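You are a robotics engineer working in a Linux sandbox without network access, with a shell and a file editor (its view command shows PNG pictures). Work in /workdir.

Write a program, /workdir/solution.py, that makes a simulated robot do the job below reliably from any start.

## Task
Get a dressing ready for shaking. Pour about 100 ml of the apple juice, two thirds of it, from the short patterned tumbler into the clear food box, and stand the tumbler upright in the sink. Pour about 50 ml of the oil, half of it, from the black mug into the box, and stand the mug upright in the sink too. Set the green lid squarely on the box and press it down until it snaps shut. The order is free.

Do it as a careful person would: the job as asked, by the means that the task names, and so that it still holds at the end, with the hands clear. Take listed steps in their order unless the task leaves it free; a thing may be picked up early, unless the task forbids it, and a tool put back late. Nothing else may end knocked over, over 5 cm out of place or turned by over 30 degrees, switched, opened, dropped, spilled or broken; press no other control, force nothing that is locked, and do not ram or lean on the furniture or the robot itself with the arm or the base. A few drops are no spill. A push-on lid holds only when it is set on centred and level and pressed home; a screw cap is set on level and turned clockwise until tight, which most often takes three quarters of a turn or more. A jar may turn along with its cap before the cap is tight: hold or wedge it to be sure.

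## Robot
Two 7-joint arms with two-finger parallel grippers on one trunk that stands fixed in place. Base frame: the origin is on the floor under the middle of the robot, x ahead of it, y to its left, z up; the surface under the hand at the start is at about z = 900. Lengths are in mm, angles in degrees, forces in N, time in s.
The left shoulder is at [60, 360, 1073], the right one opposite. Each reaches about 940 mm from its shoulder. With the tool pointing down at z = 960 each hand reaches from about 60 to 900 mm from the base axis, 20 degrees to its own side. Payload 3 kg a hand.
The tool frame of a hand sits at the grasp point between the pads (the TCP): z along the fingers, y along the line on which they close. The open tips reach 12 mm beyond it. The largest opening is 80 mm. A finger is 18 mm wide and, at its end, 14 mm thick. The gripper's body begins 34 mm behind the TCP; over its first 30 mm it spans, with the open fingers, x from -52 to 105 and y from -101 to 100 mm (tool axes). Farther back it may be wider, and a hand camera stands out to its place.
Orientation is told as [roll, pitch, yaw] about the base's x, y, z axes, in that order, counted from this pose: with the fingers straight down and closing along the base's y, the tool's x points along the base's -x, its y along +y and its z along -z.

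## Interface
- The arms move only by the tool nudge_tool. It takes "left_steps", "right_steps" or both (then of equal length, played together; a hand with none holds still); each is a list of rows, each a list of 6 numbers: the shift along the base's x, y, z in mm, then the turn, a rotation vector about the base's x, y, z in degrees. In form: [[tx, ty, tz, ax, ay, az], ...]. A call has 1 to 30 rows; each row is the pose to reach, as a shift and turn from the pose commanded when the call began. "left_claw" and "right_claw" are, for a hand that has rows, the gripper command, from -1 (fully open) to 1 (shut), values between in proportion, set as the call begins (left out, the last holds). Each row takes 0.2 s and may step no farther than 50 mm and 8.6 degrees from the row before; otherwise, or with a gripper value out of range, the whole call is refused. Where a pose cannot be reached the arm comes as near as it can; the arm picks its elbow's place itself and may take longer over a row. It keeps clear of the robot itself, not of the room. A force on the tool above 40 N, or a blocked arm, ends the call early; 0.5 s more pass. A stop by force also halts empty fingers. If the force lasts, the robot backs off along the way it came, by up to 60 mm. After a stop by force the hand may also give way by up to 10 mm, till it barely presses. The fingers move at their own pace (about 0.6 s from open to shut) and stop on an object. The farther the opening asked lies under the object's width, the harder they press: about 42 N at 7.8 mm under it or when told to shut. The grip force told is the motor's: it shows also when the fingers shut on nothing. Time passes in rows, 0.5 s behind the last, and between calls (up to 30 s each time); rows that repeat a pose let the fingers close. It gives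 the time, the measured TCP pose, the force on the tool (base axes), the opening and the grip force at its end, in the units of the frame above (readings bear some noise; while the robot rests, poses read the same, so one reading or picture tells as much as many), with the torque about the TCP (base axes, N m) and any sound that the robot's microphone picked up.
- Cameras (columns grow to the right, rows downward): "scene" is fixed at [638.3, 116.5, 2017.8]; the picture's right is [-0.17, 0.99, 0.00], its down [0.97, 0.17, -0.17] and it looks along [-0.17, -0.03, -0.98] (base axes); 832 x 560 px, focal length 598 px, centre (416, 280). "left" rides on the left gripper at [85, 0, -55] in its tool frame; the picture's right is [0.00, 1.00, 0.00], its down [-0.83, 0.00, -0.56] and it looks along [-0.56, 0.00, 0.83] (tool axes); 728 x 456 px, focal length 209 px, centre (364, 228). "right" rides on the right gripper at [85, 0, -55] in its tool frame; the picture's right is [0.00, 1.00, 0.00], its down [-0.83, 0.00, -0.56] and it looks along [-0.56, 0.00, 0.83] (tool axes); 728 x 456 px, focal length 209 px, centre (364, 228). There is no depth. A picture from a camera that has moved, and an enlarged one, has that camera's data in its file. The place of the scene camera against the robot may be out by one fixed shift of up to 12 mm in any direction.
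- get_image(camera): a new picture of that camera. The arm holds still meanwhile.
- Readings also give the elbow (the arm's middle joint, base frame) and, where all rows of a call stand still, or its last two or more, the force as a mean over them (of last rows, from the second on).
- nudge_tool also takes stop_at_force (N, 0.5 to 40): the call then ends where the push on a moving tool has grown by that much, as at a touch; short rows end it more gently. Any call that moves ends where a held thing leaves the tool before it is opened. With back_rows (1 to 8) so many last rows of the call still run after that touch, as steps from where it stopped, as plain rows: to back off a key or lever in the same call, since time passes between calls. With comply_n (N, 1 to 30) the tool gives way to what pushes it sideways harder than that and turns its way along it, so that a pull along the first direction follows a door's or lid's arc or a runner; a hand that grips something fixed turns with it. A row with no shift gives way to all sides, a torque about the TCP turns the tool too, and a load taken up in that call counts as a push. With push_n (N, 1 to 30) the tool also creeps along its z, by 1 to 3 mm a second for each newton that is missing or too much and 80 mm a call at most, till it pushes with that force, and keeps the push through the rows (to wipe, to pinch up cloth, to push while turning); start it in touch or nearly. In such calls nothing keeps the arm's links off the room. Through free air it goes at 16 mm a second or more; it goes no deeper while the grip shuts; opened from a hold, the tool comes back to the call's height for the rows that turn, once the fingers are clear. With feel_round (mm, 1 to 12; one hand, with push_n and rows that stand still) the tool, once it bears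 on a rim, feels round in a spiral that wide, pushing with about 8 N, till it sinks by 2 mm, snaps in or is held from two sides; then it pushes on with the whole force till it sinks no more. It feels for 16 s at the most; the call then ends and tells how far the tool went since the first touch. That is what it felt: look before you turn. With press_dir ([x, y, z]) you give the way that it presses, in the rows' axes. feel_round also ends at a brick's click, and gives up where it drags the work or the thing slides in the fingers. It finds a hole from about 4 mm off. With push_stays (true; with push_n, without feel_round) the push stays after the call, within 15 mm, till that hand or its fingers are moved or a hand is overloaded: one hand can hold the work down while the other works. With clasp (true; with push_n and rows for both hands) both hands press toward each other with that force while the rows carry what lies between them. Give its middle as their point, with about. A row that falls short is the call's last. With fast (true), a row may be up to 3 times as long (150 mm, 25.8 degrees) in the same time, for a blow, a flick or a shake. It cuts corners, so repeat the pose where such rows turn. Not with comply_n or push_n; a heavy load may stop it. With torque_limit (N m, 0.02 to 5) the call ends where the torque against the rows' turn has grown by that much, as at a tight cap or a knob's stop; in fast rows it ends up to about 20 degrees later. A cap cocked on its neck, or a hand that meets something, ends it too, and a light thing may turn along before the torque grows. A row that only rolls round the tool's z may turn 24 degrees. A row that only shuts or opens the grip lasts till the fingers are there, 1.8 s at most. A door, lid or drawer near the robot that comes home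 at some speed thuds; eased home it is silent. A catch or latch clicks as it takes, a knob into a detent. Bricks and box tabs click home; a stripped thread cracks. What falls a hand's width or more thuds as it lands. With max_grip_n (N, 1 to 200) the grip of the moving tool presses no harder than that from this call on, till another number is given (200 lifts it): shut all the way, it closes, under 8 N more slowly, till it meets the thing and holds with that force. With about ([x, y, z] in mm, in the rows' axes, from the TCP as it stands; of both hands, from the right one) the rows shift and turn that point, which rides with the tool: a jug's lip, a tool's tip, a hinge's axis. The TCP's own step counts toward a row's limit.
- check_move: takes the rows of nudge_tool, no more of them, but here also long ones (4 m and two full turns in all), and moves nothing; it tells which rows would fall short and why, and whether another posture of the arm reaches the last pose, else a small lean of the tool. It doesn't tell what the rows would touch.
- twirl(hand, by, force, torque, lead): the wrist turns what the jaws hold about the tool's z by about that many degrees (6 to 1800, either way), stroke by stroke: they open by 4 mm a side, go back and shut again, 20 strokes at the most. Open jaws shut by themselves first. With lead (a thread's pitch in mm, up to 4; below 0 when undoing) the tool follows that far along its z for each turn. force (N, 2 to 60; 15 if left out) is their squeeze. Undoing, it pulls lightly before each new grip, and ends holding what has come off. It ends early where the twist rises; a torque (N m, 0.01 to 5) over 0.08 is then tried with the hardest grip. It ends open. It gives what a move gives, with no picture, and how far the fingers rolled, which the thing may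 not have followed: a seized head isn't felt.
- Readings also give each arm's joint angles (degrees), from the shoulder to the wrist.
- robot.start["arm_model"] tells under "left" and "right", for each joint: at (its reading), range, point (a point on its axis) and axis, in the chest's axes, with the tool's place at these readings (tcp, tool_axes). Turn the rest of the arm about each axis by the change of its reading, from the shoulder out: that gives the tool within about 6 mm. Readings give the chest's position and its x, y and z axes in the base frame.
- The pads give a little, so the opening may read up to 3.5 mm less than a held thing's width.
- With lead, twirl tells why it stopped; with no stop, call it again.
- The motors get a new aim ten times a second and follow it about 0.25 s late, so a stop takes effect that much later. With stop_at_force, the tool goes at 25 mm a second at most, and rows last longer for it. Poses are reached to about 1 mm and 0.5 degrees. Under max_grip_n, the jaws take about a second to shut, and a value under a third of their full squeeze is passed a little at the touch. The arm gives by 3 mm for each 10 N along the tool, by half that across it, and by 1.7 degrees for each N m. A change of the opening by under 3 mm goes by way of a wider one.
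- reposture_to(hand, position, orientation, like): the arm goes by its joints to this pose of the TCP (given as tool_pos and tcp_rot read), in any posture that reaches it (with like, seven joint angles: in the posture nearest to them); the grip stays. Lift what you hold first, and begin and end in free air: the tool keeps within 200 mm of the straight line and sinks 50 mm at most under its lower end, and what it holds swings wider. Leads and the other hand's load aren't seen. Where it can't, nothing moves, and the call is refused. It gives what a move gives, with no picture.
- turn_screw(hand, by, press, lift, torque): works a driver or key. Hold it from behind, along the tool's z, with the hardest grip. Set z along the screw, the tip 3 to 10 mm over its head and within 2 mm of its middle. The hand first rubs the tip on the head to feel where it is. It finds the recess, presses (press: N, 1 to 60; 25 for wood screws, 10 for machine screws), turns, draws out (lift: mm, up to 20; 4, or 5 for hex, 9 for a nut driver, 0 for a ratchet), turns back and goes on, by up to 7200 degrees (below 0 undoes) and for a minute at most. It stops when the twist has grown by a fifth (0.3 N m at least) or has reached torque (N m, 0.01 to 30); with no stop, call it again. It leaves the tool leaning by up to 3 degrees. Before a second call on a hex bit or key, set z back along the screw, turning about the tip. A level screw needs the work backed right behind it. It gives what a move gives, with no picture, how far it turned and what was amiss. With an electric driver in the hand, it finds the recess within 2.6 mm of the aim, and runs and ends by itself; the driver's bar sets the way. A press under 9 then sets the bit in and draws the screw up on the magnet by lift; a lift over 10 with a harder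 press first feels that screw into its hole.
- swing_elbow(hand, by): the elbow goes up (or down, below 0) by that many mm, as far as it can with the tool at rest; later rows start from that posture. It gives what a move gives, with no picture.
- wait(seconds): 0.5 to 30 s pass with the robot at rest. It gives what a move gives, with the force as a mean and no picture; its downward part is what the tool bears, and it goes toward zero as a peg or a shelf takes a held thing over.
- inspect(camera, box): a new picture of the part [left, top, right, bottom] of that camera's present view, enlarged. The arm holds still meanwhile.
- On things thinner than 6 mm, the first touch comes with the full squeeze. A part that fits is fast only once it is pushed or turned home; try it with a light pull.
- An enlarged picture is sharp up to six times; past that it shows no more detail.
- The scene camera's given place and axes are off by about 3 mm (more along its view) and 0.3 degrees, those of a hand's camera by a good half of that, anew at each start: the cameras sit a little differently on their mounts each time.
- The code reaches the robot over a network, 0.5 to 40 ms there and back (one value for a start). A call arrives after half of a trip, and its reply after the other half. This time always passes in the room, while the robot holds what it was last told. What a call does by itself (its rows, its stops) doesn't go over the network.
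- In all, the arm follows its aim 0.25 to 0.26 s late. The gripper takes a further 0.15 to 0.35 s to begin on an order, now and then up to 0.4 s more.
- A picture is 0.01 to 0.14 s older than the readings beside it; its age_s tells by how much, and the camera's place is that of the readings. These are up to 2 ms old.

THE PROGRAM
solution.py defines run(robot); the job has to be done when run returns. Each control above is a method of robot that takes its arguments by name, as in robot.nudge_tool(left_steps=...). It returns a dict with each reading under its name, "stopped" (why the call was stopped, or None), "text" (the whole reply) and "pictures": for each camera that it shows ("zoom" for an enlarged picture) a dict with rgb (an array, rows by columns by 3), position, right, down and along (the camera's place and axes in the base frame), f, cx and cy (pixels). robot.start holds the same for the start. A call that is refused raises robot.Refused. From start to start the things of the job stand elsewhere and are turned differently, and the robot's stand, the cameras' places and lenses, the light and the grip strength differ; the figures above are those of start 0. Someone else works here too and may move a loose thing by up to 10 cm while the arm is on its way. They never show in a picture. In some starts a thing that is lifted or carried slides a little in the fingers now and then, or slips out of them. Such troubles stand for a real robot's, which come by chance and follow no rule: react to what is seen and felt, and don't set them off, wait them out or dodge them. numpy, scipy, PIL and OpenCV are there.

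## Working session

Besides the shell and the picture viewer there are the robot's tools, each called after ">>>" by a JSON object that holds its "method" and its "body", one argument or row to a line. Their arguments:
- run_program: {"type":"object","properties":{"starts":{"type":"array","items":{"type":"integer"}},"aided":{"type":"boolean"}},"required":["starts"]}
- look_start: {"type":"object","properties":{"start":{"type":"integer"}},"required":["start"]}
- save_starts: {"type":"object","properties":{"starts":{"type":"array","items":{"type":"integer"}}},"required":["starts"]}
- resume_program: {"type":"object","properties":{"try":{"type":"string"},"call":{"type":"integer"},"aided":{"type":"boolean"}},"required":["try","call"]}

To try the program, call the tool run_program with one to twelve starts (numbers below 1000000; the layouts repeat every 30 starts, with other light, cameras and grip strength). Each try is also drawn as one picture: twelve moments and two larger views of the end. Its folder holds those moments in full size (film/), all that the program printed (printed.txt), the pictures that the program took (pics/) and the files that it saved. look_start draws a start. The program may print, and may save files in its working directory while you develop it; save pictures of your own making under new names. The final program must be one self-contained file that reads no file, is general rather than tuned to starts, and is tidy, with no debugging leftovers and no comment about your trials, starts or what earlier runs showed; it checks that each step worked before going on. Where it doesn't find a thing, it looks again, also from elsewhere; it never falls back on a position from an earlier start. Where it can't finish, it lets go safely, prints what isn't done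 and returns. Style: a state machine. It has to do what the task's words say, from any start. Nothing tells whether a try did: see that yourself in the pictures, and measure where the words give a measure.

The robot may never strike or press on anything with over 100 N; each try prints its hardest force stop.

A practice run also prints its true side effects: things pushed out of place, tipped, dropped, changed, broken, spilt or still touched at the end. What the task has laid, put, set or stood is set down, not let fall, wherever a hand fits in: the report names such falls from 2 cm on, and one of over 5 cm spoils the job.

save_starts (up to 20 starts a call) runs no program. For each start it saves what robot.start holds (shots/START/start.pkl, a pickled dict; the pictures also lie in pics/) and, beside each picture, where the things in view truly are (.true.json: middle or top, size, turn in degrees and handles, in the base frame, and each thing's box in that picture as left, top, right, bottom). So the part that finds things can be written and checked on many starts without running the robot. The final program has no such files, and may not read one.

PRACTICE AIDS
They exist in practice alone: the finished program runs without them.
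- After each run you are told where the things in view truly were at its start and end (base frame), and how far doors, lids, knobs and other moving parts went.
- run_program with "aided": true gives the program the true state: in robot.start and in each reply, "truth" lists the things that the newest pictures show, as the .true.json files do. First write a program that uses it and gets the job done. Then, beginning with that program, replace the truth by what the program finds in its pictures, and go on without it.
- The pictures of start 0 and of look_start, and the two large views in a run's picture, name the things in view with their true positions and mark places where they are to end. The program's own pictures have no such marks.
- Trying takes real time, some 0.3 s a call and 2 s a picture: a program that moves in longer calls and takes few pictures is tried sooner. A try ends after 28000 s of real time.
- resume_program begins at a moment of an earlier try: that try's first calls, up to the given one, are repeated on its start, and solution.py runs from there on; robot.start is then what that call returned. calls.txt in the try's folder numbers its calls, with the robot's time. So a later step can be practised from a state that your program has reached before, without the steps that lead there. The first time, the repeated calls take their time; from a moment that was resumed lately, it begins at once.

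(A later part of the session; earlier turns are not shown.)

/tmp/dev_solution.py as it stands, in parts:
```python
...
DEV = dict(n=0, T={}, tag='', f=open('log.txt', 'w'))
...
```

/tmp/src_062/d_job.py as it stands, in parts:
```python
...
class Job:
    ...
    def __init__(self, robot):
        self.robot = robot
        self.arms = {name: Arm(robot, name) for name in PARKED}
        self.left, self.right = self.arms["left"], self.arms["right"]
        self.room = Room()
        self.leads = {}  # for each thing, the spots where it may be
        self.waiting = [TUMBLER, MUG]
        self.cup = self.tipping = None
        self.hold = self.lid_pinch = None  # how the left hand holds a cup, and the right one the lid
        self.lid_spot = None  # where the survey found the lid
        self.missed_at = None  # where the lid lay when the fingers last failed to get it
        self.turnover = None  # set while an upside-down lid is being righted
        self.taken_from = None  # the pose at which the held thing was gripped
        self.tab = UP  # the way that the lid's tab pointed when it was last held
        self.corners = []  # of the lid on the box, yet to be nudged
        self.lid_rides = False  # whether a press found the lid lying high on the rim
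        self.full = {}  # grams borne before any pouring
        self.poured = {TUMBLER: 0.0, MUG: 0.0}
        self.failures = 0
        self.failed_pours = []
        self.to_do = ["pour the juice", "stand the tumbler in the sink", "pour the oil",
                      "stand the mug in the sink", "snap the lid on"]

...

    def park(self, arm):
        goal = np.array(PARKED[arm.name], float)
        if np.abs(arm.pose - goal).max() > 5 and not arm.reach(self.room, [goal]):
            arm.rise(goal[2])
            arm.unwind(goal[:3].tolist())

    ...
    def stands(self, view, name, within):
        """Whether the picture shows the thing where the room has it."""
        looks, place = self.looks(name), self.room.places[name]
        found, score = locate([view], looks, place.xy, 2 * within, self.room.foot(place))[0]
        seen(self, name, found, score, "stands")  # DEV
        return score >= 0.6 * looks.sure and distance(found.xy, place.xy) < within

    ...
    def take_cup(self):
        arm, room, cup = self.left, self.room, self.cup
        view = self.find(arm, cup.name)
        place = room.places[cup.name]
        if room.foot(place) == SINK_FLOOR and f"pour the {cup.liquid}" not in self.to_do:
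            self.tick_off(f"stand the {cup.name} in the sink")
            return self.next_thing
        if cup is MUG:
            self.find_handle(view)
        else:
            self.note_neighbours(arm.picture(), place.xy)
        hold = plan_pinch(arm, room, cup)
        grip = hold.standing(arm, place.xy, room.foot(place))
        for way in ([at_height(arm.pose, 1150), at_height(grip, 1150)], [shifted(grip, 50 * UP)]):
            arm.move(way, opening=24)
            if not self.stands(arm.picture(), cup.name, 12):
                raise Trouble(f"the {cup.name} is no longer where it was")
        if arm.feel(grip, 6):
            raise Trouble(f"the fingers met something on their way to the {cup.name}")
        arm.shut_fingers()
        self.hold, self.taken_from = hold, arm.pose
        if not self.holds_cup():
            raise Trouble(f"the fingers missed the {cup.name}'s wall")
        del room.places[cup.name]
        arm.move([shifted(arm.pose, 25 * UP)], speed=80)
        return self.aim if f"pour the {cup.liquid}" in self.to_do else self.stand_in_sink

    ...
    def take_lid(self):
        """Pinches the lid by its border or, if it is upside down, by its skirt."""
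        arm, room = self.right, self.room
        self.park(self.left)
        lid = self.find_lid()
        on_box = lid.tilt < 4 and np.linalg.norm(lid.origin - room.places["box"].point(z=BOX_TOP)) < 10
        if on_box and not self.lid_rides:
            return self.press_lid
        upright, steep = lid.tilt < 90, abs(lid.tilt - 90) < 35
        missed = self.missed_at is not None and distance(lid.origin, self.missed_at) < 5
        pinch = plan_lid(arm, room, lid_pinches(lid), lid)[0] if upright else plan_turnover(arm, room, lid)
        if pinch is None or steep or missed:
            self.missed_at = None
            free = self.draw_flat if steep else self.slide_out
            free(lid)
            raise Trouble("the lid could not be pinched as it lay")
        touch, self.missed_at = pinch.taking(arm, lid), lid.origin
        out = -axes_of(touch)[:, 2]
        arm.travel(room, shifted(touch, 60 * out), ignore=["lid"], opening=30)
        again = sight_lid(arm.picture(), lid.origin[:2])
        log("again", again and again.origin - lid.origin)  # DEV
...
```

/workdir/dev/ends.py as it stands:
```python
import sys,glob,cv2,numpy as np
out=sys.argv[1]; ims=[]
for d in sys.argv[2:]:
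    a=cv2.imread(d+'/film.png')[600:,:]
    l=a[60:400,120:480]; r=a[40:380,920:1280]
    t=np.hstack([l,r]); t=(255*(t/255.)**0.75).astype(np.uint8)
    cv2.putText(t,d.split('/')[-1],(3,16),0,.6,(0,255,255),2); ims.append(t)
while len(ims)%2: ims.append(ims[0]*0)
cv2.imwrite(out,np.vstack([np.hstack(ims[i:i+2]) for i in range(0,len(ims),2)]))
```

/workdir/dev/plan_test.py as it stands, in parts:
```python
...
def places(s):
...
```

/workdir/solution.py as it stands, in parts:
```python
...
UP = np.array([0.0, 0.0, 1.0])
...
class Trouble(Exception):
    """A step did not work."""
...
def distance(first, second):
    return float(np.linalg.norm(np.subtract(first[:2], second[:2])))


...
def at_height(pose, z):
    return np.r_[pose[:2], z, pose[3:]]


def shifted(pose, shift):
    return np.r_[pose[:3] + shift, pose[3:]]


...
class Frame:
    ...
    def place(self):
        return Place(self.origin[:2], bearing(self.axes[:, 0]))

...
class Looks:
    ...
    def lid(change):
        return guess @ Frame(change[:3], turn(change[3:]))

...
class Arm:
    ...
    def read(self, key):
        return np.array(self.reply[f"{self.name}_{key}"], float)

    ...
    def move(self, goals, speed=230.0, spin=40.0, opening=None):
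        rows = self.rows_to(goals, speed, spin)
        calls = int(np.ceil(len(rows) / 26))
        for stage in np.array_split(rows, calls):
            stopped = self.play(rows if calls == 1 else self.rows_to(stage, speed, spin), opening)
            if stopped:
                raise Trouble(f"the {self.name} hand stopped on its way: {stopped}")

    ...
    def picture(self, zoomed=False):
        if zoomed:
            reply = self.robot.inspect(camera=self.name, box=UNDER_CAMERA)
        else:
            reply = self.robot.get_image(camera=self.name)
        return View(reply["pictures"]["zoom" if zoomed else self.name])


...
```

```bash
cd /workdir; python - <<'EOF'
def sub(f,a,b):
    s=open(f).read(); assert s.count(a)==1,(f,a,s.count(a)); open(f,'w').write(s.replace(a,b))
f='src/d_job.py'
sub(f,'''        self.missed_at = None  # where the lid lay when the fingers last failed to get it
''','''        self.missed_at = None  # where a thing was when the fingers last failed to get it
''')
sub(f,'''    def park(self, arm):
''','''    def missed_here(self, xy):
        return self.missed_at is not None and distance(xy, self.missed_at) < 5

    def park(self, arm):
''')
sub(f,'''        for way in ([at_height(arm.pose, 1150), at_height(grip, 1150)], [shifted(grip, 50 * UP)]):
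            arm.move(way, opening=24)
            if not self.stands(arm.picture(), cup.name, 12):
                raise Trouble(f"the {cup.name} is no longer where it was")
''','''        unmoved, self.missed_at = self.missed_here(place.xy), place.xy
        above, close = [at_height(arm.pose, 1150), at_height(grip, 1150)], [shifted(grip, 50 * UP)]
        arm.move(above, opening=24)
        if not self.stands(arm.picture(), cup.name, 12):
            raise Trouble(f"the {cup.name} is no longer where it was")
        arm.move(close)
        if not unmoved and not self.stands(arm.picture(), cup.name, 18):  # a finger hides part of the rim by now
            raise Trouble(f"the {cup.name} is no longer where it was")
''')
sub(f,'''        above, close = [at_height(arm.pose, 1150), at_height(grip, 1150)], [shifted(grip, 50 * UP)]
        arm.move(above, opening=24)
''','''        arm.move([at_height(arm.pose, 1150), at_height(grip, 1150)], opening=24)
''')
sub(f,'''        arm.move(close)
''','''        arm.move([shifted(grip, 50 * UP)], opening=24)
''')
sub(f,'''        del room.places[cup.name]
        arm.move([shifted(arm.pose, 25 * UP)], speed=80)
''','''        self.missed_at = None
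        del room.places[cup.name]
        arm.move([shifted(arm.pose, 25 * UP)], speed=80)
''')
sub(f,'''        missed = self.missed_at is not None and distance(lid.origin, self.missed_at) < 5
''','')
sub(f,'''        if pinch is None or steep or missed:
''','''        if pinch is None or steep or self.missed_here(lid.origin):
''')
EOF
./build.sh final; awk 'length>120' solution.py | wc -l; diff /tmp/solution_062.py solution.py
```

```text
1570 ../solution.py
0
1078c1078
<         self.missed_at = None  # where the lid lay when the fingers last failed to get it
---
>         self.missed_at = None  # where a thing was when the fingers last failed to get it
1104a1105,1107
>     def missed_here(self, xy):
>         return self.missed_at is not None and distance(xy, self.missed_at) < 5
> 
1224,1227c1227,1233
<         for way in ([at_height(arm.pose, 1150), at_height(grip, 1150)], [shifted(grip, 50 * UP)]):
<             arm.move(way, opening=24)
<             if not self.stands(arm.picture(), cup.name, 12):
<                 raise Trouble(f"the {cup.name} is no longer where it was")
---
>         unmoved, self.missed_at = self.missed_here(place.xy), place.xy
>         arm.move([at_height(arm.pose, 1150), at_height(grip, 1150)], opening=24)
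>         if not self.stands(arm.picture(), cup.name, 12):
>             raise Trouble(f"the {cup.name} is no longer where it was")
>         arm.move([shifted(grip, 50 * UP)], opening=24)
>         if not unmoved and not self.stands(arm.picture(), cup.name, 18):  # a finger hides part of the rim by now
>             raise Trouble(f"the {cup.name} is no longer where it was")
1233a1240
>         self.missed_at = None
1335d1341
<         missed = self.missed_at is not None and distance(lid.origin, self.missed_at) < 5
1337c1343
<         if pinch is None or steep or missed:
---
>         if pinch is None or steep or self.missed_here(lid.origin):
```

>>> {"method": "run_program", "body": {
  "starts": [121,123,125,126,127,130,131,151,154,158,136,150],
  "aided": false
}}

```text
start 121: the program ran to its end; ended at 421 s after 93 calls; force stops 0; side effects: none; picture: runs/064_start121/film.png
truly, at the start (base frame, mm): patterned tumbler middle [652.0, 59.0, 946.0], turned -78.0 degrees; food box middle [434.0, -132.0, 930.0], turned -91.0 degrees; sink bowl top [621.0, 408.0, 750.0], turned -90.0 degrees; mug middle [318.0, 503.0, 941.0], turned 179.0 degrees; dish drainer middle [698.0, -177.0, 950.0], turned -90.0 degrees; beer bottle middle [576.0, 124.0, 1004.0], turned -90.0 degrees; dish brush middle [489.0, 75.0, 922.0], turned -24.0 degrees; mixer tap spout middle [829.0, 528.0, 1170.0], turned to 24.0 degrees (shut 0.0, open 60.0); tall glass middle [710.0, 125.0, 964.0], turned -82.0 degrees; table fork middle [449.0, 162.0, 907.0], turned -17.0 degrees; lid middle [390.0, -321.0, 913.0], turned -90.0 degrees; pressure sprayer bottle middle [891.0, 39.0, 993.0], turned -90.0 degrees; tall glass middle [810.0, 128.0, 964.0], turned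 -65.0 degrees; soap pump middle [868.0, 177.0, 1056.0], slid to -0.0 (shut 0.0, open 11.0)
truly, at the end (base frame, mm): patterned tumbler middle [571.0, 304.0, 796.0], turned 78.0 degrees; food box middle [432.0, -135.0, 930.0], turned -90.0 degrees; sink bowl top [621.0, 408.0, 750.0], turned -90.0 degrees; mug middle [583.0, 526.0, 791.0], turned 39.0 degrees; sink plug middle [365.0, 630.0, 913.0], turned -90.0 degrees; mixer tap spout middle [829.0, 528.0, 1170.0], turned to 24.0 degrees (shut 0.0, open 60.0); beer bottle middle [576.0, 124.0, 1004.0], turned -90.0 degrees; table fork middle [449.0, 162.0, 907.0], turned -17.0 degrees; funnel middle [605.0, -715.0, 962.0], turned -90.0 degrees
truly, parts that move: mixer tap spout turns from 0 (shut) to 60 (open) degrees: 24 at the start, 24 to 24 on the way, 24 at the end; soap pump slides from 0 (shut) to 11 (open) mm: -0 at the start, -0 to -0 on the way, -0 at the end; relief valve slides from 0 (shut) to 8 (open) mm: -0 at the start, -0 to -0 on the way, -0 at the end; tap lever turns from 0 (shut) to 40 (open) degrees: 0 at the start, 0 to 0 on the way, 0 at the end; sprayer plunger slides from 0 (shut) to 85 (open) mm: 0 at the start, 0 to 0 on the way, 0 at the end
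Poured 105 ml of juice.
Poured 49 ml of oil.
All done.

start 123: the program ran to its end; ended at 513 s after 125 calls; force stops 0; side effects: none; picture: runs/064_start123/film.png
truly, at the start (base frame, mm): patterned tumbler middle [752.0, 9.0, 946.0], turned -78.0 degrees; food box middle [427.0, -178.0, 930.0], turned 38.0 degrees; sink bowl top [721.0, 358.0, 750.0], turned -90.0 degrees; mug middle [384.0, 431.0, 941.0], turned -150.0 degrees; lid middle [490.0, -371.0, 913.0], turned -90.0 degrees; dish drainer middle [798.0, -227.0, 950.0], turned -90.0 degrees; beer bottle middle [676.0, 74.0, 1004.0], turned -90.0 degrees; dish brush middle [589.0, 25.0, 922.0], turned -24.0 degrees; table fork middle [549.0, 112.0, 907.0], turned -17.0 degrees; tall glass middle [810.0, 75.0, 964.0], turned -82.0 degrees
truly, at the end (base frame, mm): patterned tumbler middle [677.0, 248.0, 796.0], turned -156.0 degrees; food box middle [426.0, -181.0, 930.0], turned 38.0 degrees; sink bowl top [721.0, 358.0, 750.0], turned -90.0 degrees; mug middle [654.0, 454.0, 791.0], turned -164.0 degrees; sink plug middle [465.0, 580.0, 913.0], turned -90.0 degrees; spoon middle [475.0, 750.0, 909.0], turned -78.0 degrees
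truly, parts that move: soap pump slides from 0 (shut) to 11 (open) mm: -0 at the start, -0 to -0 on the way, -0 at the end; relief valve slides from 0 (shut) to 8 (open) mm: -0 at the start, -0 to -0 on the way, -0 at the end; sprayer plunger slides from 0 (shut) to 85 (open) mm: 0 at the start, 0 to 0 on the way, 0 at the end; thumb lever turns from 0 (shut) to 14 (open) degrees: -0 at the start, -0 to -0 on the way, -0 at the end
Poured 102 ml of juice.
Poured 53 ml of oil.
lay_lid: the right hand stopped on its way: stopped in row 10 (right hand): the held thing left the tool; the commanded pose is now the measured one
take_lid: the lid could not be pinched as it lay
All done.

start 125: the program ran to its end; ended at 425 s after 92 calls; force stops 0; side effects: none; picture: runs/064_start125/film.png
truly, at the start (base frame, mm): patterned tumbler middle [752.0, 109.0, 946.0], turned -78.0 degrees; food box middle [505.0, -72.0, 930.0], turned -150.0 degrees; sink bowl top [721.0, 458.0, 750.0], turned -90.0 degrees; mug middle [464.0, 457.0, 941.0], turned -150.0 degrees; lid middle [490.0, -271.0, 913.0], turned -90.0 degrees; beer bottle middle [676.0, 174.0, 1004.0], turned -90.0 degrees; table fork middle [549.0, 212.0, 907.0], turned -17.0 degrees; dish drainer middle [798.0, -127.0, 950.0], turned -90.0 degrees; dish brush middle [589.0, 125.0, 922.0], turned -24.0 degrees
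truly, at the end (base frame, mm): patterned tumbler middle [641.0, 391.0, 796.0], turned 66.0 degrees; food box middle [504.0, -76.0, 930.0], turned -151.0 degrees; sink bowl top [721.0, 458.0, 750.0], turned -90.0 degrees; mug middle [661.0, 555.0, 791.0], turned 67.0 degrees; table fork middle [549.0, 212.0, 907.0], turned -17.0 degrees; sink plug middle [465.0, 680.0, 913.0], turned -90.0 degrees; beer bottle middle [676.0, 174.0, 1004.0], turned -90.0 degrees
truly, parts that move: soap pump slides from 0 (shut) to 11 (open) mm: -0 at the start, -0 to -0 on the way, -0 at the end; relief valve slides from 0 (shut) to 8 (open) mm: -0 at the start, -0 to -0 on the way, -0 at the end; sprayer plunger slides from 0 (shut) to 85 (open) mm: 0 at the start, 0 to 0 on the way, 0 at the end; tap lever turns from 0 (shut) to 40 (open) degrees: 0 at the start, 0 to 0 on the way, 0 at the end; mixer tap spout turns from 0 (shut) to 60 (open) degrees: 24 at the start, 24 to 24 on the way, 24 at the end; thumb lever turns from 0 (shut) to 14 (open) degrees: -0 at the start, -0 to -0 on the way, -0 at the end
Poured 103 ml of juice.
Poured 53 ml of oil.
All done.

start 126: the program ran to its end; ended at 402 s after 93 calls; force stops 0; side effects: none; picture: runs/064_start126/film.png
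truly, at the start (base frame, mm): patterned tumbler middle [752.0, 9.0, 946.0], turned -78.0 degrees; food box middle [480.0, -150.0, 930.0], turned -90.0 degrees; sink bowl top [721.0, 358.0, 750.0], turned -90.0 degrees; mug middle [394.0, 289.0, 941.0], turned -45.0 degrees; beer bottle middle [676.0, 74.0, 1004.0], turned -90.0 degrees; lid middle [490.0, -371.0, 913.0], turned -90.0 degrees; table fork middle [549.0, 112.0, 907.0], turned -17.0 degrees; dish brush middle [589.0, 25.0, 922.0], turned -24.0 degrees; tall glass middle [810.0, 75.0, 964.0], turned -82.0 degrees; dish drainer middle [798.0, -227.0, 950.0], turned -90.0 degrees
truly, at the end (base frame, mm): patterned tumbler middle [646.0, 292.0, 796.0], turned 83.0 degrees; food box middle [484.0, -154.0, 930.0], turned -91.0 degrees; sink bowl top [721.0, 358.0, 750.0], turned -90.0 degrees; mug middle [656.0, 454.0, 791.0], turned -150.0 degrees; sink plug middle [465.0, 580.0, 913.0], turned -90.0 degrees; spoon middle [475.0, 750.0, 909.0], turned -78.0 degrees
truly, parts that move: soap pump slides from 0 (shut) to 11 (open) mm: -0 at the start, -0 to -0 on the way, -0 at the end; mixer tap spout turns from 0 (shut) to 60 (open) degrees: 24 at the start, 24 to 24 on the way, 24 at the end; relief valve slides from 0 (shut) to 8 (open) mm: -0 at the start, -0 to -0 on the way, -0 at the end; sprayer plunger slides from 0 (shut) to 85 (open) mm: 0 at the start, 0 to 0 on the way, 0 at the end; thumb lever turns from 0 (shut) to 14 (open) degrees: -0 at the start, -0 to -0 on the way, -0 at the end
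Poured 93 ml of juice.
Poured 47 ml of oil.
All done.

start 127: the program ran to its end; ended at 387 s after 90 calls; force stops 0; side effects: none; picture: runs/064_start127/film.png
truly, at the start (base frame, mm): patterned tumbler middle [702.0, 109.0, 946.0], turned -78.0 degrees; food box middle [394.0, -63.0, 930.0], turned 0.0 degrees; sink bowl top [671.0, 458.0, 750.0], turned -90.0 degrees; mug middle [424.0, 554.0, 941.0], turned 63.0 degrees; beer bottle middle [626.0, 174.0, 1004.0], turned -90.0 degrees; dish brush middle [539.0, 125.0, 922.0], turned -24.0 degrees; table fork middle [499.0, 212.0, 907.0], turned -17.0 degrees; dish drainer middle [748.0, -127.0, 950.0], turned -90.0 degrees; lid middle [440.0, -271.0, 913.0], turned -90.0 degrees; tall glass middle [760.0, 175.0, 964.0], turned -82.0 degrees; mixer tap spout middle [879.0, 578.0, 1170.0], turned to 24.0 degrees (shut 0.0, open 60.0)
truly, at the end (base frame, mm): patterned tumbler middle [594.0, 394.0, 796.0], turned -59.0 degrees; food box middle [390.0, -60.0, 930.0], turned 0.0 degrees; sink bowl top [671.0, 458.0, 750.0], turned -90.0 degrees; mug middle [637.0, 563.0, 791.0], turned 7.0 degrees; table fork middle [499.0, 212.0, 907.0], turned -17.0 degrees; beer bottle middle [626.0, 174.0, 1004.0], turned -90.0 degrees; sink plug middle [415.0, 680.0, 913.0], turned -90.0 degrees
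truly, parts that move: mixer tap spout turns from 0 (shut) to 60 (open) degrees: 24 at the start, 24 to 24 on the way, 24 at the end; relief valve slides from 0 (shut) to 8 (open) mm: -0 at the start, -0 to -0 on the way, -0 at the end; soap pump slides from 0 (shut) to 11 (open) mm: -0 at the start, -0 to -0 on the way, -0 at the end; tap lever turns from 0 (shut) to 40 (open) degrees: 0 at the start, 0 to 0 on the way, 0 at the end; sprayer plunger slides from 0 (shut) to 85 (open) mm: 0 at the start, 0 to 0 on the way, 0 at the end
Poured 96 ml of juice.
Poured 48 ml of oil.
All done.

start 130: the program ran to its end; ended at 387 s after 90 calls; force stops 0; side effects: none; picture: runs/064_start130/film.png
truly, at the start (base frame, mm): patterned tumbler middle [652.0, 9.0, 946.0], turned -78.0 degrees; food box middle [411.0, -172.0, 930.0], turned 145.0 degrees; sink bowl top [621.0, 358.0, 750.0], turned -90.0 degrees; mug middle [361.0, 404.0, 941.0], turned 111.0 degrees; beer bottle middle [576.0, 74.0, 1004.0], turned -90.0 degrees; soap pump middle [868.0, 127.0, 1056.0], slid to -0.0 (shut 0.0, open 11.0); mixer tap spout middle [829.0, 478.0, 1170.0], turned to 24.0 degrees (shut 0.0, open 60.0); tall glass middle [710.0, 75.0, 964.0], turned -82.0 degrees; pump collar middle [872.0, 130.0, 973.0], turned -86.0 degrees; dish drainer middle [698.0, -227.0, 950.0], turned -90.0 degrees; chequered chopping board middle [927.0, 291.0, 1072.0], turned -90.0 degrees; tall glass middle [810.0, 78.0, 964.0], turned -65.0 degrees; table fork middle [449.0, 112.0, 907.0], turned -17.0 degrees; dish brush middle [489.0, 25.0, 922.0], turned -24.0 degrees; lid middle [390.0, -371.0, 913.0], turned -90.0 degrees; soap dispenser middle [872.0, 130.0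, 965.0], turned -86.0 degrees
truly, at the end (base frame, mm): patterned tumbler middle [542.0, 295.0, 796.0], turned -63.0 degrees; food box middle [410.0, -169.0, 930.0], turned 145.0 degrees; sink bowl top [621.0, 358.0, 750.0], turned -90.0 degrees; mug middle [559.0, 457.0, 791.0], turned 69.0 degrees; sink plug middle [365.0, 580.0, 913.0], turned -90.0 degrees; mixer tap spout middle [829.0, 478.0, 1170.0], turned to 24.0 degrees (shut 0.0, open 60.0); relief valve middle [628.0, -613.0, 960.0], slid to -0.0 (shut 0.0, open 8.0); beer bottle middle [576.0, 74.0, 1004.0], turned -90.0 degrees; table fork middle [449.0, 112.0, 907.0], turned -17.0 degrees
truly, parts that move: soap pump slides from 0 (shut) to 11 (open) mm: -0 at the start, -0 to -0 on the way, -0 at the end; mixer tap spout turns from 0 (shut) to 60 (open) degrees: 24 at the start, 24 to 24 on the way, 24 at the end; relief valve slides from 0 (shut) to 8 (open) mm: -0 at the start, -0 to -0 on the way, -0 at the end; tap lever turns from 0 (shut) to 40 (open) degrees: 0 at the start, 0 to 0 on the way, 0 at the end; sprayer plunger slides from 0 (shut) to 85 (open) mm: 0 at the start, 0 to 0 on the way, 0 at the end
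Poured 102 ml of juice.
Poured 50 ml of oil.
All done.

start 131: the program ran to its end; ended at 422 s after 94 calls; force stops 0; side effects: none; picture: runs/064_start131/film.png
truly, at the start (base frame, mm): patterned tumbler middle [702.0, 109.0, 946.0], turned -78.0 degrees; food box middle [424.0, -92.0, 930.0], turned -159.0 degrees; sink bowl top [671.0, 458.0, 750.0], turned -90.0 degrees; mug middle [344.0, 463.0, 941.0], turned 14.0 degrees; lid middle [440.0, -271.0, 913.0], turned -90.0 degrees; beer bottle middle [626.0, 174.0, 1004.0], turned -90.0 degrees; dish brush middle [539.0, 125.0, 922.0], turned -24.0 degrees; table fork middle [499.0, 212.0, 907.0], turned -17.0 degrees; dish drainer middle [748.0, -127.0, 950.0], turned -90.0 degrees; tall glass middle [760.0, 175.0, 964.0], turned -82.0 degrees
truly, at the end (base frame, mm): patterned tumbler middle [591.0, 393.0, 796.0], turned -59.0 degrees; food box middle [421.0, -90.0, 930.0], turned -158.0 degrees; sink bowl top [671.0, 458.0, 750.0], turned -90.0 degrees; mug middle [621.0, 534.0, 791.0], turned -25.0 degrees; table fork middle [499.0, 212.0, 907.0], turned -17.0 degrees; beer bottle middle [626.0, 174.0, 1004.0], turned -90.0 degrees; sink plug middle [415.0, 680.0, 913.0], turned -90.0 degrees
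truly, parts that move: relief valve slides from 0 (shut) to 8 (open) mm: -0 at the start, -0 to -0 on the way, -0 at the end; soap pump slides from 0 (shut) to 11 (open) mm: -0 at the start, -0 to -0 on the way, -0 at the end; tap lever turns from 0 (shut) to 40 (open) degrees: 0 at the start, 0 to 0 on the way, 0 at the end; sprayer plunger slides from 0 (shut) to 85 (open) mm: 0 at the start, 0 to 0 on the way, 0 at the end; thumb lever turns from 0 (shut) to 14 (open) degrees: -0 at the start, -0 to -0 on the way, -0 at the end
Poured 101 ml of juice.
Poured 47 ml of oil.
All done.

start 151: the program ran to its end; ended at 418 s after 93 calls; force stops 0; side effects: none; picture: runs/064_start151/film.png
truly, at the start (base frame, mm): patterned tumbler middle [652.0, 59.0, 946.0], turned -78.0 degrees; food box middle [434.0, -132.0, 930.0], turned -91.0 degrees; sink bowl top [621.0, 408.0, 750.0], turned -90.0 degrees; mug middle [318.0, 503.0, 941.0], turned 179.0 degrees; beer bottle middle [576.0, 124.0, 1004.0], turned -90.0 degrees; mixer tap spout middle [829.0, 528.0, 1170.0], turned to 24.0 degrees (shut 0.0, open 60.0); tall glass middle [710.0, 125.0, 964.0], turned -82.0 degrees; table fork middle [449.0, 162.0, 907.0], turned -17.0 degrees; soap pump middle [868.0, 177.0, 1056.0], slid to -0.0 (shut 0.0, open 11.0); chequered chopping board middle [927.0, 341.0, 1072.0], turned -90.0 degrees; pump collar middle [872.0, 180.0, 973.0], turned -86.0 degrees; dish brush middle [489.0, 75.0, 922.0], turned -24.0 degrees; dish drainer middle [698.0, -177.0, 950.0], turned -90.0 degrees; tall glass middle [810.0, 128.0, 964.0], turned -65.0 degrees; lid middle [390.0, -321.0, 913.0], turned -90.0 degrees; soap dispenser middle [872.0, 180.0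, 965.0], turned -86.0 degrees
truly, at the end (base frame, mm): patterned tumbler middle [564.0, 299.0, 796.0], turned 89.0 degrees; food box middle [432.0, -133.0, 930.0], turned -90.0 degrees; sink bowl top [621.0, 408.0, 750.0], turned -90.0 degrees; mug middle [583.0, 522.0, 791.0], turned 37.0 degrees; sink plug middle [365.0, 630.0, 913.0], turned -90.0 degrees; mixer tap spout middle [829.0, 528.0, 1170.0], turned to 24.0 degrees (shut 0.0, open 60.0); beer bottle middle [576.0, 124.0, 1004.0], turned -90.0 degrees; table fork middle [449.0, 162.0, 907.0], turned -17.0 degrees; funnel middle [605.0, -715.0, 962.0], turned -90.0 degrees
truly, parts that move: mixer tap spout turns from 0 (shut) to 60 (open) degrees: 24 at the start, 24 to 24 on the way, 24 at the end; soap pump slides from 0 (shut) to 11 (open) mm: -0 at the start, -0 to -0 on the way, -0 at the end; relief valve slides from 0 (shut) to 8 (open) mm: -0 at the start, -0 to -0 on the way, -0 at the end; tap lever turns from 0 (shut) to 40 (open) degrees: 0 at the start, 0 to 0 on the way, 0 at the end; sprayer plunger slides from 0 (shut) to 85 (open) mm: 0 at the start, 0 to 0 on the way, 0 at the end
Poured 94 ml of juice.
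Poured 48 ml of oil.
All done.

start 154: the program ran to its end; ended at 440 s after 94 calls; force stops 0; side effects: none; picture: runs/064_start154/film.png
truly, at the start (base frame, mm): patterned tumbler middle [652.0, 109.0, 946.0], turned -78.0 degrees; food box middle [287.0, -76.0, 930.0], turned 80.0 degrees; sink bowl top [621.0, 458.0, 750.0], turned -90.0 degrees; mug middle [371.0, 403.0, 941.0], turned -7.0 degrees; beer bottle middle [576.0, 174.0, 1004.0], turned -90.0 degrees; table fork middle [449.0, 212.0, 907.0], turned -17.0 degrees; dish brush middle [489.0, 125.0, 922.0], turned -24.0 degrees; tall glass middle [710.0, 175.0, 964.0], turned -82.0 degrees; dish drainer middle [698.0, -127.0, 950.0], turned -90.0 degrees; lid middle [390.0, -271.0, 913.0], turned -90.0 degrees
truly, at the end (base frame, mm): patterned tumbler middle [543.0, 391.0, 796.0], turned -83.0 degrees; food box middle [289.0, -80.0, 930.0], turned 80.0 degrees; sink bowl top [621.0, 458.0, 750.0], turned -90.0 degrees; mug middle [558.0, 546.0, 791.0], turned -131.0 degrees; beer bottle middle [576.0, 174.0, 1004.0], turned -90.0 degrees; table fork middle [449.0, 212.0, 907.0], turned -17.0 degrees; mixer tap spout middle [829.0, 578.0, 1170.0], turned to 24.0 degrees (shut 0.0, open 60.0); sink plug middle [365.0, 680.0, 913.0], turned -90.0 degrees; funnel middle [605.0, -665.0, 962.0], turned -90.0 degrees; tall glass middle [710.0, 175.0, 964.0], turned -82.0 degrees
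truly, parts that move: relief valve slides from 0 (shut) to 8 (open) mm: -0 at the start, -0 to -0 on the way, -0 at the end; sprayer plunger slides from 0 (shut) to 85 (open) mm: 0 at the start, 0 to 0 on the way, 0 at the end; mixer tap spout turns from 0 (shut) to 60 (open) degrees: 24 at the start, 24 to 24 on the way, 24 at the end; soap pump slides from 0 (shut) to 11 (open) mm: -0 at the start, -0 to -0 on the way, -0 at the end; tap lever turns from 0 (shut) to 40 (open) degrees: 0 at the start, 0 to 0 on the way, 0 at the end
Poured 98 ml of juice.
Poured 57 ml of oil.
All done.

start 158: the program ran to its end; ended at 552 s after 157 calls; force stops 0; side effects: none; picture: runs/064_start158/film.png
truly, at the start (base frame, mm): patterned tumbler middle [652.0, 59.0, 946.0], turned -78.0 degrees; food box middle [386.0, -146.0, 930.0], turned -26.0 degrees; sink bowl top [621.0, 408.0, 750.0], turned -90.0 degrees; mug middle [327.0, 433.0, 941.0], turned -129.0 degrees; beer bottle middle [576.0, 124.0, 1004.0], turned -90.0 degrees; tall glass middle [710.0, 125.0, 964.0], turned -82.0 degrees; table fork middle [449.0, 162.0, 907.0], turned -17.0 degrees; soap pump middle [868.0, 177.0, 1056.0], slid to -0.0 (shut 0.0, open 11.0); dish drainer middle [698.0, -177.0, 950.0], turned -90.0 degrees; mixer tap spout middle [829.0, 528.0, 1170.0], turned to 24.0 degrees (shut 0.0, open 60.0); dish brush middle [489.0, 75.0, 922.0], turned -24.0 degrees; pump collar middle [872.0, 180.0, 973.0], turned -86.0 degrees; tall glass middle [810.0, 128.0, 964.0], turned -65.0 degrees; lid middle [390.0, -321.0, 913.0], turned -90.0 degrees; chequered chopping board middle [927.0, 341.0, 1072.0], turned -90.0 degrees; soap dispenser middle [872.0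, 180.0, 965.0], turned -86.0 degrees
truly, at the end (base frame, mm): patterned tumbler middle [569.0, 296.0, 796.0], turned 80.0 degrees; food box middle [387.0, -146.0, 930.0], turned -22.0 degrees; sink bowl top [621.0, 408.0, 750.0], turned -90.0 degrees; mug middle [547.0, 501.0, 791.0], turned -171.0 degrees; sink plug middle [365.0, 630.0, 913.0], turned -90.0 degrees; beer bottle middle [576.0, 124.0, 1004.0], turned -90.0 degrees; table fork middle [449.0, 162.0, 907.0], turned -17.0 degrees; relief valve middle [628.0, -563.0, 960.0], slid to -0.0 (shut 0.0, open 8.0); funnel middle [605.0, -715.0, 962.0], turned -90.0 degrees
truly, parts that move: soap pump slides from 0 (shut) to 11 (open) mm: -0 at the start, -0 to -0 on the way, -0 at the end; mixer tap spout turns from 0 (shut) to 60 (open) degrees: 24 at the start, 24 to 24 on the way, 24 at the end; relief valve slides from 0 (shut) to 8 (open) mm: -0 at the start, -0 to -0 on the way, -0 at the end; tap lever turns from 0 (shut) to 40 (open) degrees: 0 at the start, 0 to 0 on the way, 0 at the end; sprayer plunger slides from 0 (shut) to 85 (open) mm: 0 at the start, 0 to 0 on the way, 0 at the end; thumb lever turns from 0 (shut) to 14 (open) degrees: -0 at the start, -0 to -0 on the way, -0 at the end
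Poured 93 ml of juice.
Poured 57 ml of oil.
lay_lid: the right hand stopped on its way: stopped in row 7 (right hand): the held thing left the tool; the commanded pose is now the measured one
lay_lid: the right hand stopped on its way: stopped in row 3 (right hand): the held thing left the tool; the commanded pose is now the measured one
take_lid: the right hand stopped on its way: stopped in row 5 (right hand): the held thing left the tool; the commanded pose is now the measured one
lay_lid: the right hand stopped on its way: stopped in row 11 (right hand): the held thing left the tool; the commanded pose is now the measured one
All done.

start 136: the program ran to its end; ended at 415 s after 93 calls; force stops 0; side effects: none; picture: runs/064_start136/film.png
truly, at the start (base frame, mm): patterned tumbler middle [702.0, 109.0, 946.0], turned -78.0 degrees; food box middle [466.0, -68.0, 930.0], turned 18.0 degrees; sink bowl top [671.0, 458.0, 750.0], turned -90.0 degrees; mug middle [378.0, 322.0, 941.0], turned 171.0 degrees; beer bottle middle [626.0, 174.0, 1004.0], turned -90.0 degrees; mixer tap spout middle [879.0, 578.0, 1170.0], turned to 24.0 degrees (shut 0.0, open 60.0); lid middle [440.0, -271.0, 913.0], turned -90.0 degrees; table fork middle [499.0, 212.0, 907.0], turned -17.0 degrees; tall glass middle [760.0, 175.0, 964.0], turned -82.0 degrees; dish brush middle [539.0, 125.0, 922.0], turned -24.0 degrees; soap pump middle [918.0, 227.0, 1056.0], slid to -0.0 (shut 0.0, open 11.0); dish drainer middle [748.0, -127.0, 950.0], turned -90.0 degrees
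truly, at the end (base frame, mm): patterned tumbler middle [591.0, 390.0, 796.0], turned -2.0 degrees; food box middle [469.0, -69.0, 930.0], turned 19.0 degrees; sink bowl top [671.0, 458.0, 750.0], turned -90.0 degrees; mug middle [631.0, 571.0, 791.0], turned 43.0 degrees; table fork middle [499.0, 212.0, 907.0], turned -17.0 degrees; beer bottle middle [626.0, 174.0, 1004.0], turned -90.0 degrees; sink plug middle [415.0, 680.0, 913.0], turned -90.0 degrees
truly, parts that move: mixer tap spout turns from 0 (shut) to 60 (open) degrees: 24 at the start, 24 to 24 on the way, 24 at the end; soap pump slides from 0 (shut) to 11 (open) mm: -0 at the start, -0 to -0 on the way, -0 at the end; relief valve slides from 0 (shut) to 8 (open) mm: -0 at the start, -0 to -0 on the way, -0 at the end; tap lever turns from 0 (shut) to 40 (open) degrees: 0 at the start, 0 to 0 on the way, 0 at the end; sprayer plunger slides from 0 (shut) to 85 (open) mm: 0 at the start, 0 to 0 on the way, 0 at the end; thumb lever turns from 0 (shut) to 14 (open) degrees: -0 at the start, -0 to -0 on the way, -0 at the end
Poured 97 ml of juice.
Poured 55 ml of oil.
All done.

start 150: the program ran to its end; ended at 424 s after 108 calls; force stops 0; side effects: none; picture: runs/064_start150/film.png
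truly, at the start (base frame, mm): patterned tumbler middle [752.0, 59.0, 946.0], turned -78.0 degrees; food box middle [477.0, -135.0, 930.0], turned 19.0 degrees; sink bowl top [721.0, 408.0, 750.0], turned -90.0 degrees; mug middle [379.0, 406.0, 941.0], turned -174.0 degrees; lid middle [490.0, -321.0, 913.0], turned -90.0 degrees; table fork middle [549.0, 162.0, 907.0], turned -17.0 degrees; dish drainer middle [798.0, -177.0, 950.0], turned -90.0 degrees; beer bottle middle [676.0, 124.0, 1004.0], turned -90.0 degrees; dish brush middle [589.0, 75.0, 922.0], turned -24.0 degrees; sprayer pump head middle [739.0, -472.0, 945.0], turned -5.0 degrees; relief valve middle [728.0, -563.0, 960.0], slid to -0.0 (shut 0.0, open 8.0); sprayer plunger middle [715.0, -579.0, 928.0], slid to 0.0 (shut 0.0, open 85.0)
truly, at the end (base frame, mm): patterned tumbler middle [637.0, 345.0, 796.0], turned 64.0 degrees; food box middle [475.0, -134.0, 930.0], turned 19.0 degrees; sink bowl top [721.0, 408.0, 750.0], turned -90.0 degrees; mug middle [680.0, 524.0, 791.0], turned 43.0 degrees; sink plug middle [465.0, 630.0, 913.0], turned -90.0 degrees; table fork middle [549.0, 162.0, 907.0], turned -17.0 degrees
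truly, parts that move: relief valve slides from 0 (shut) to 8 (open) mm: -0 at the start, -0 to -0 on the way, -0 at the end; sprayer plunger slides from 0 (shut) to 85 (open) mm: 0 at the start, 0 to 0 on the way, 0 at the end; soap pump slides from 0 (shut) to 11 (open) mm: -0 at the start, -0 to -0 on the way, -0 at the end; mixer tap spout turns from 0 (shut) to 60 (open) degrees: 24 at the start, 24 to 24 on the way, 24 at the end; thumb lever turns from 0 (shut) to 14 (open) degrees: -0 at the start, -0 to -0 on the way, -0 at the end
Poured 95 ml of juice.
Poured 50 ml of oil.
lay_lid: the right hand stopped on its way: stopped in row 14 (right hand): the held thing left the tool; the commanded pose is now the measured one
All done.
```

```bash
cd /workdir; cp -r src /tmp/src_064; python dev/ends.py /tmp/e1.png runs/064_start{121,123,125,126,127,130}; python dev/ends.py /tmp/e2.png runs/064_start{131,151,154,158,136,150}; cmp solution.py runs/064_start150/solution.py && echo same; grep -c "DEV\|truth\|pickle" solution.py
```

```text
same
0
```

View /tmp/e1.png

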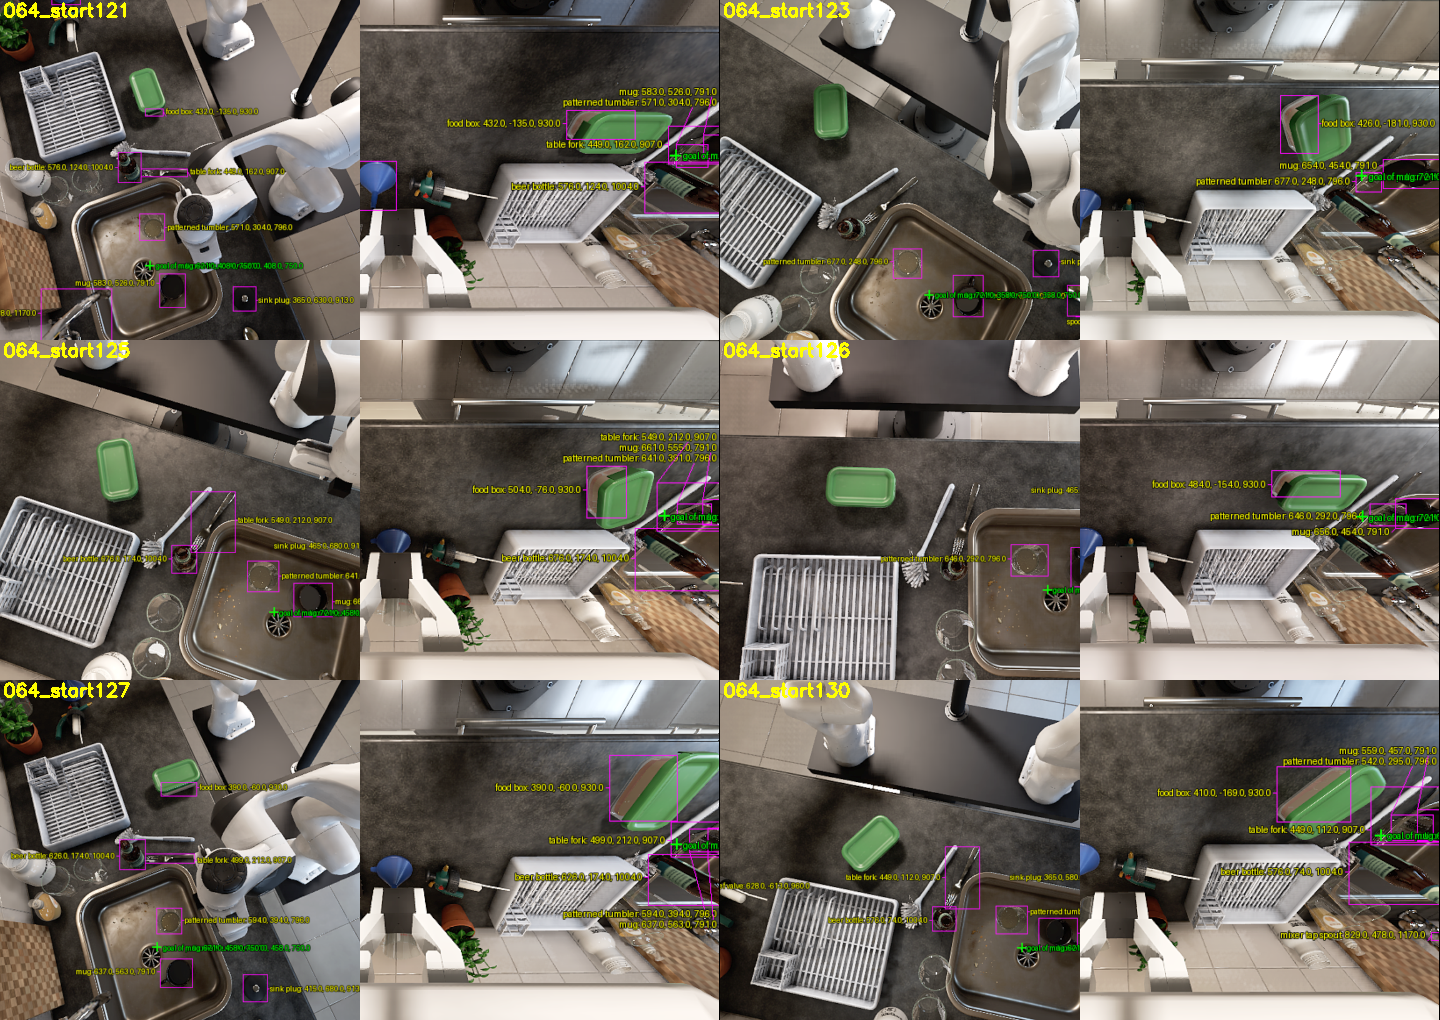

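View /tmp/e2.png

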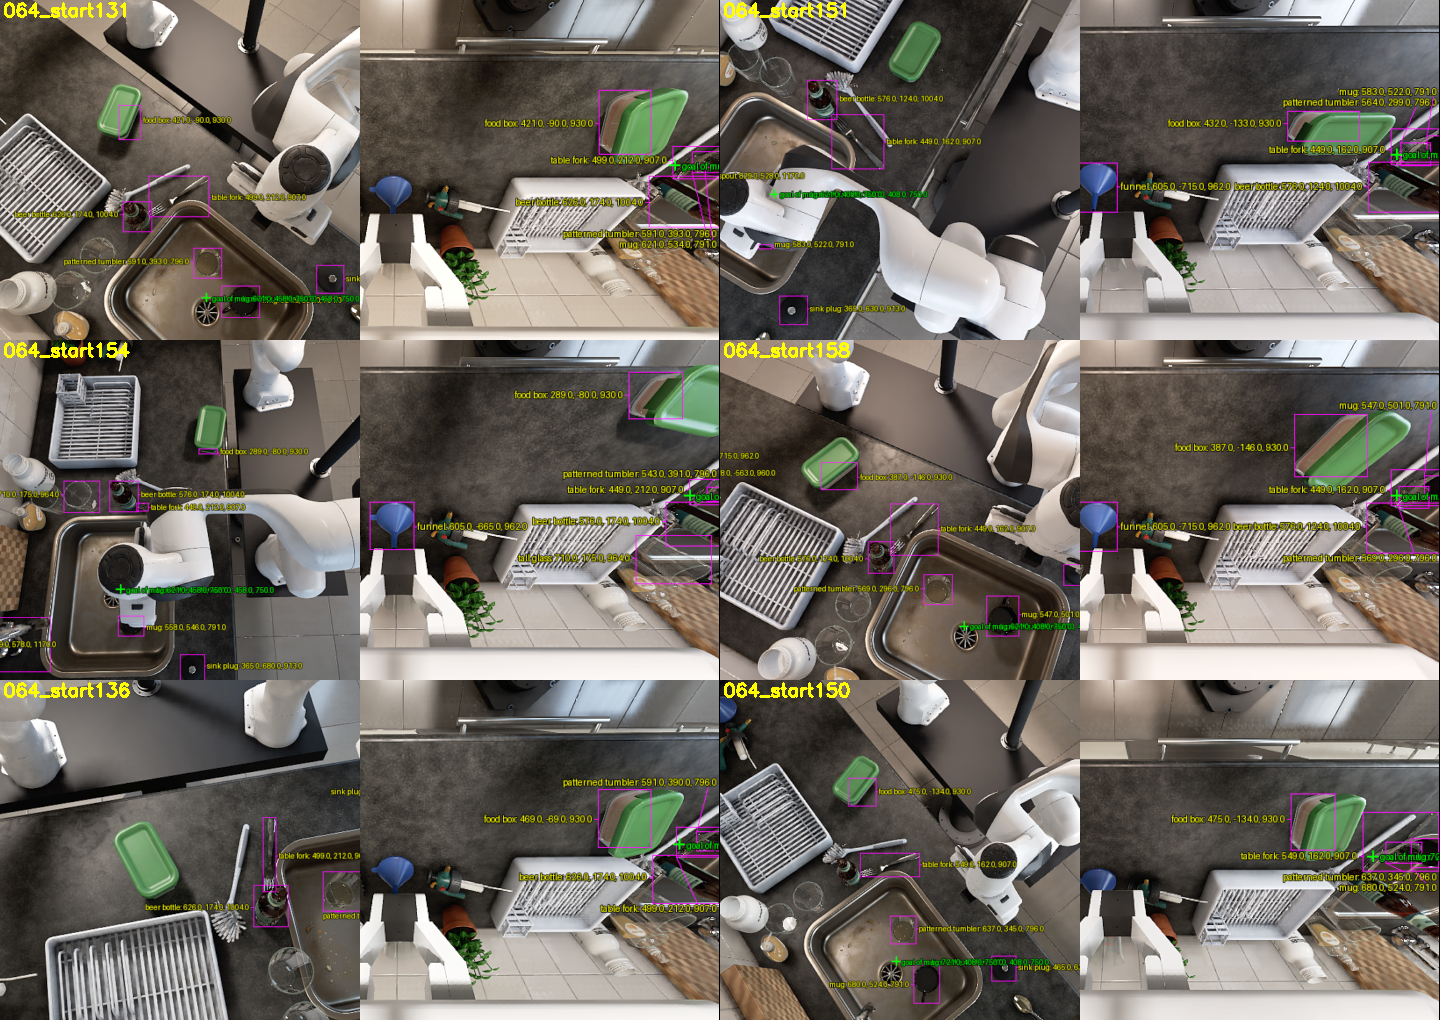

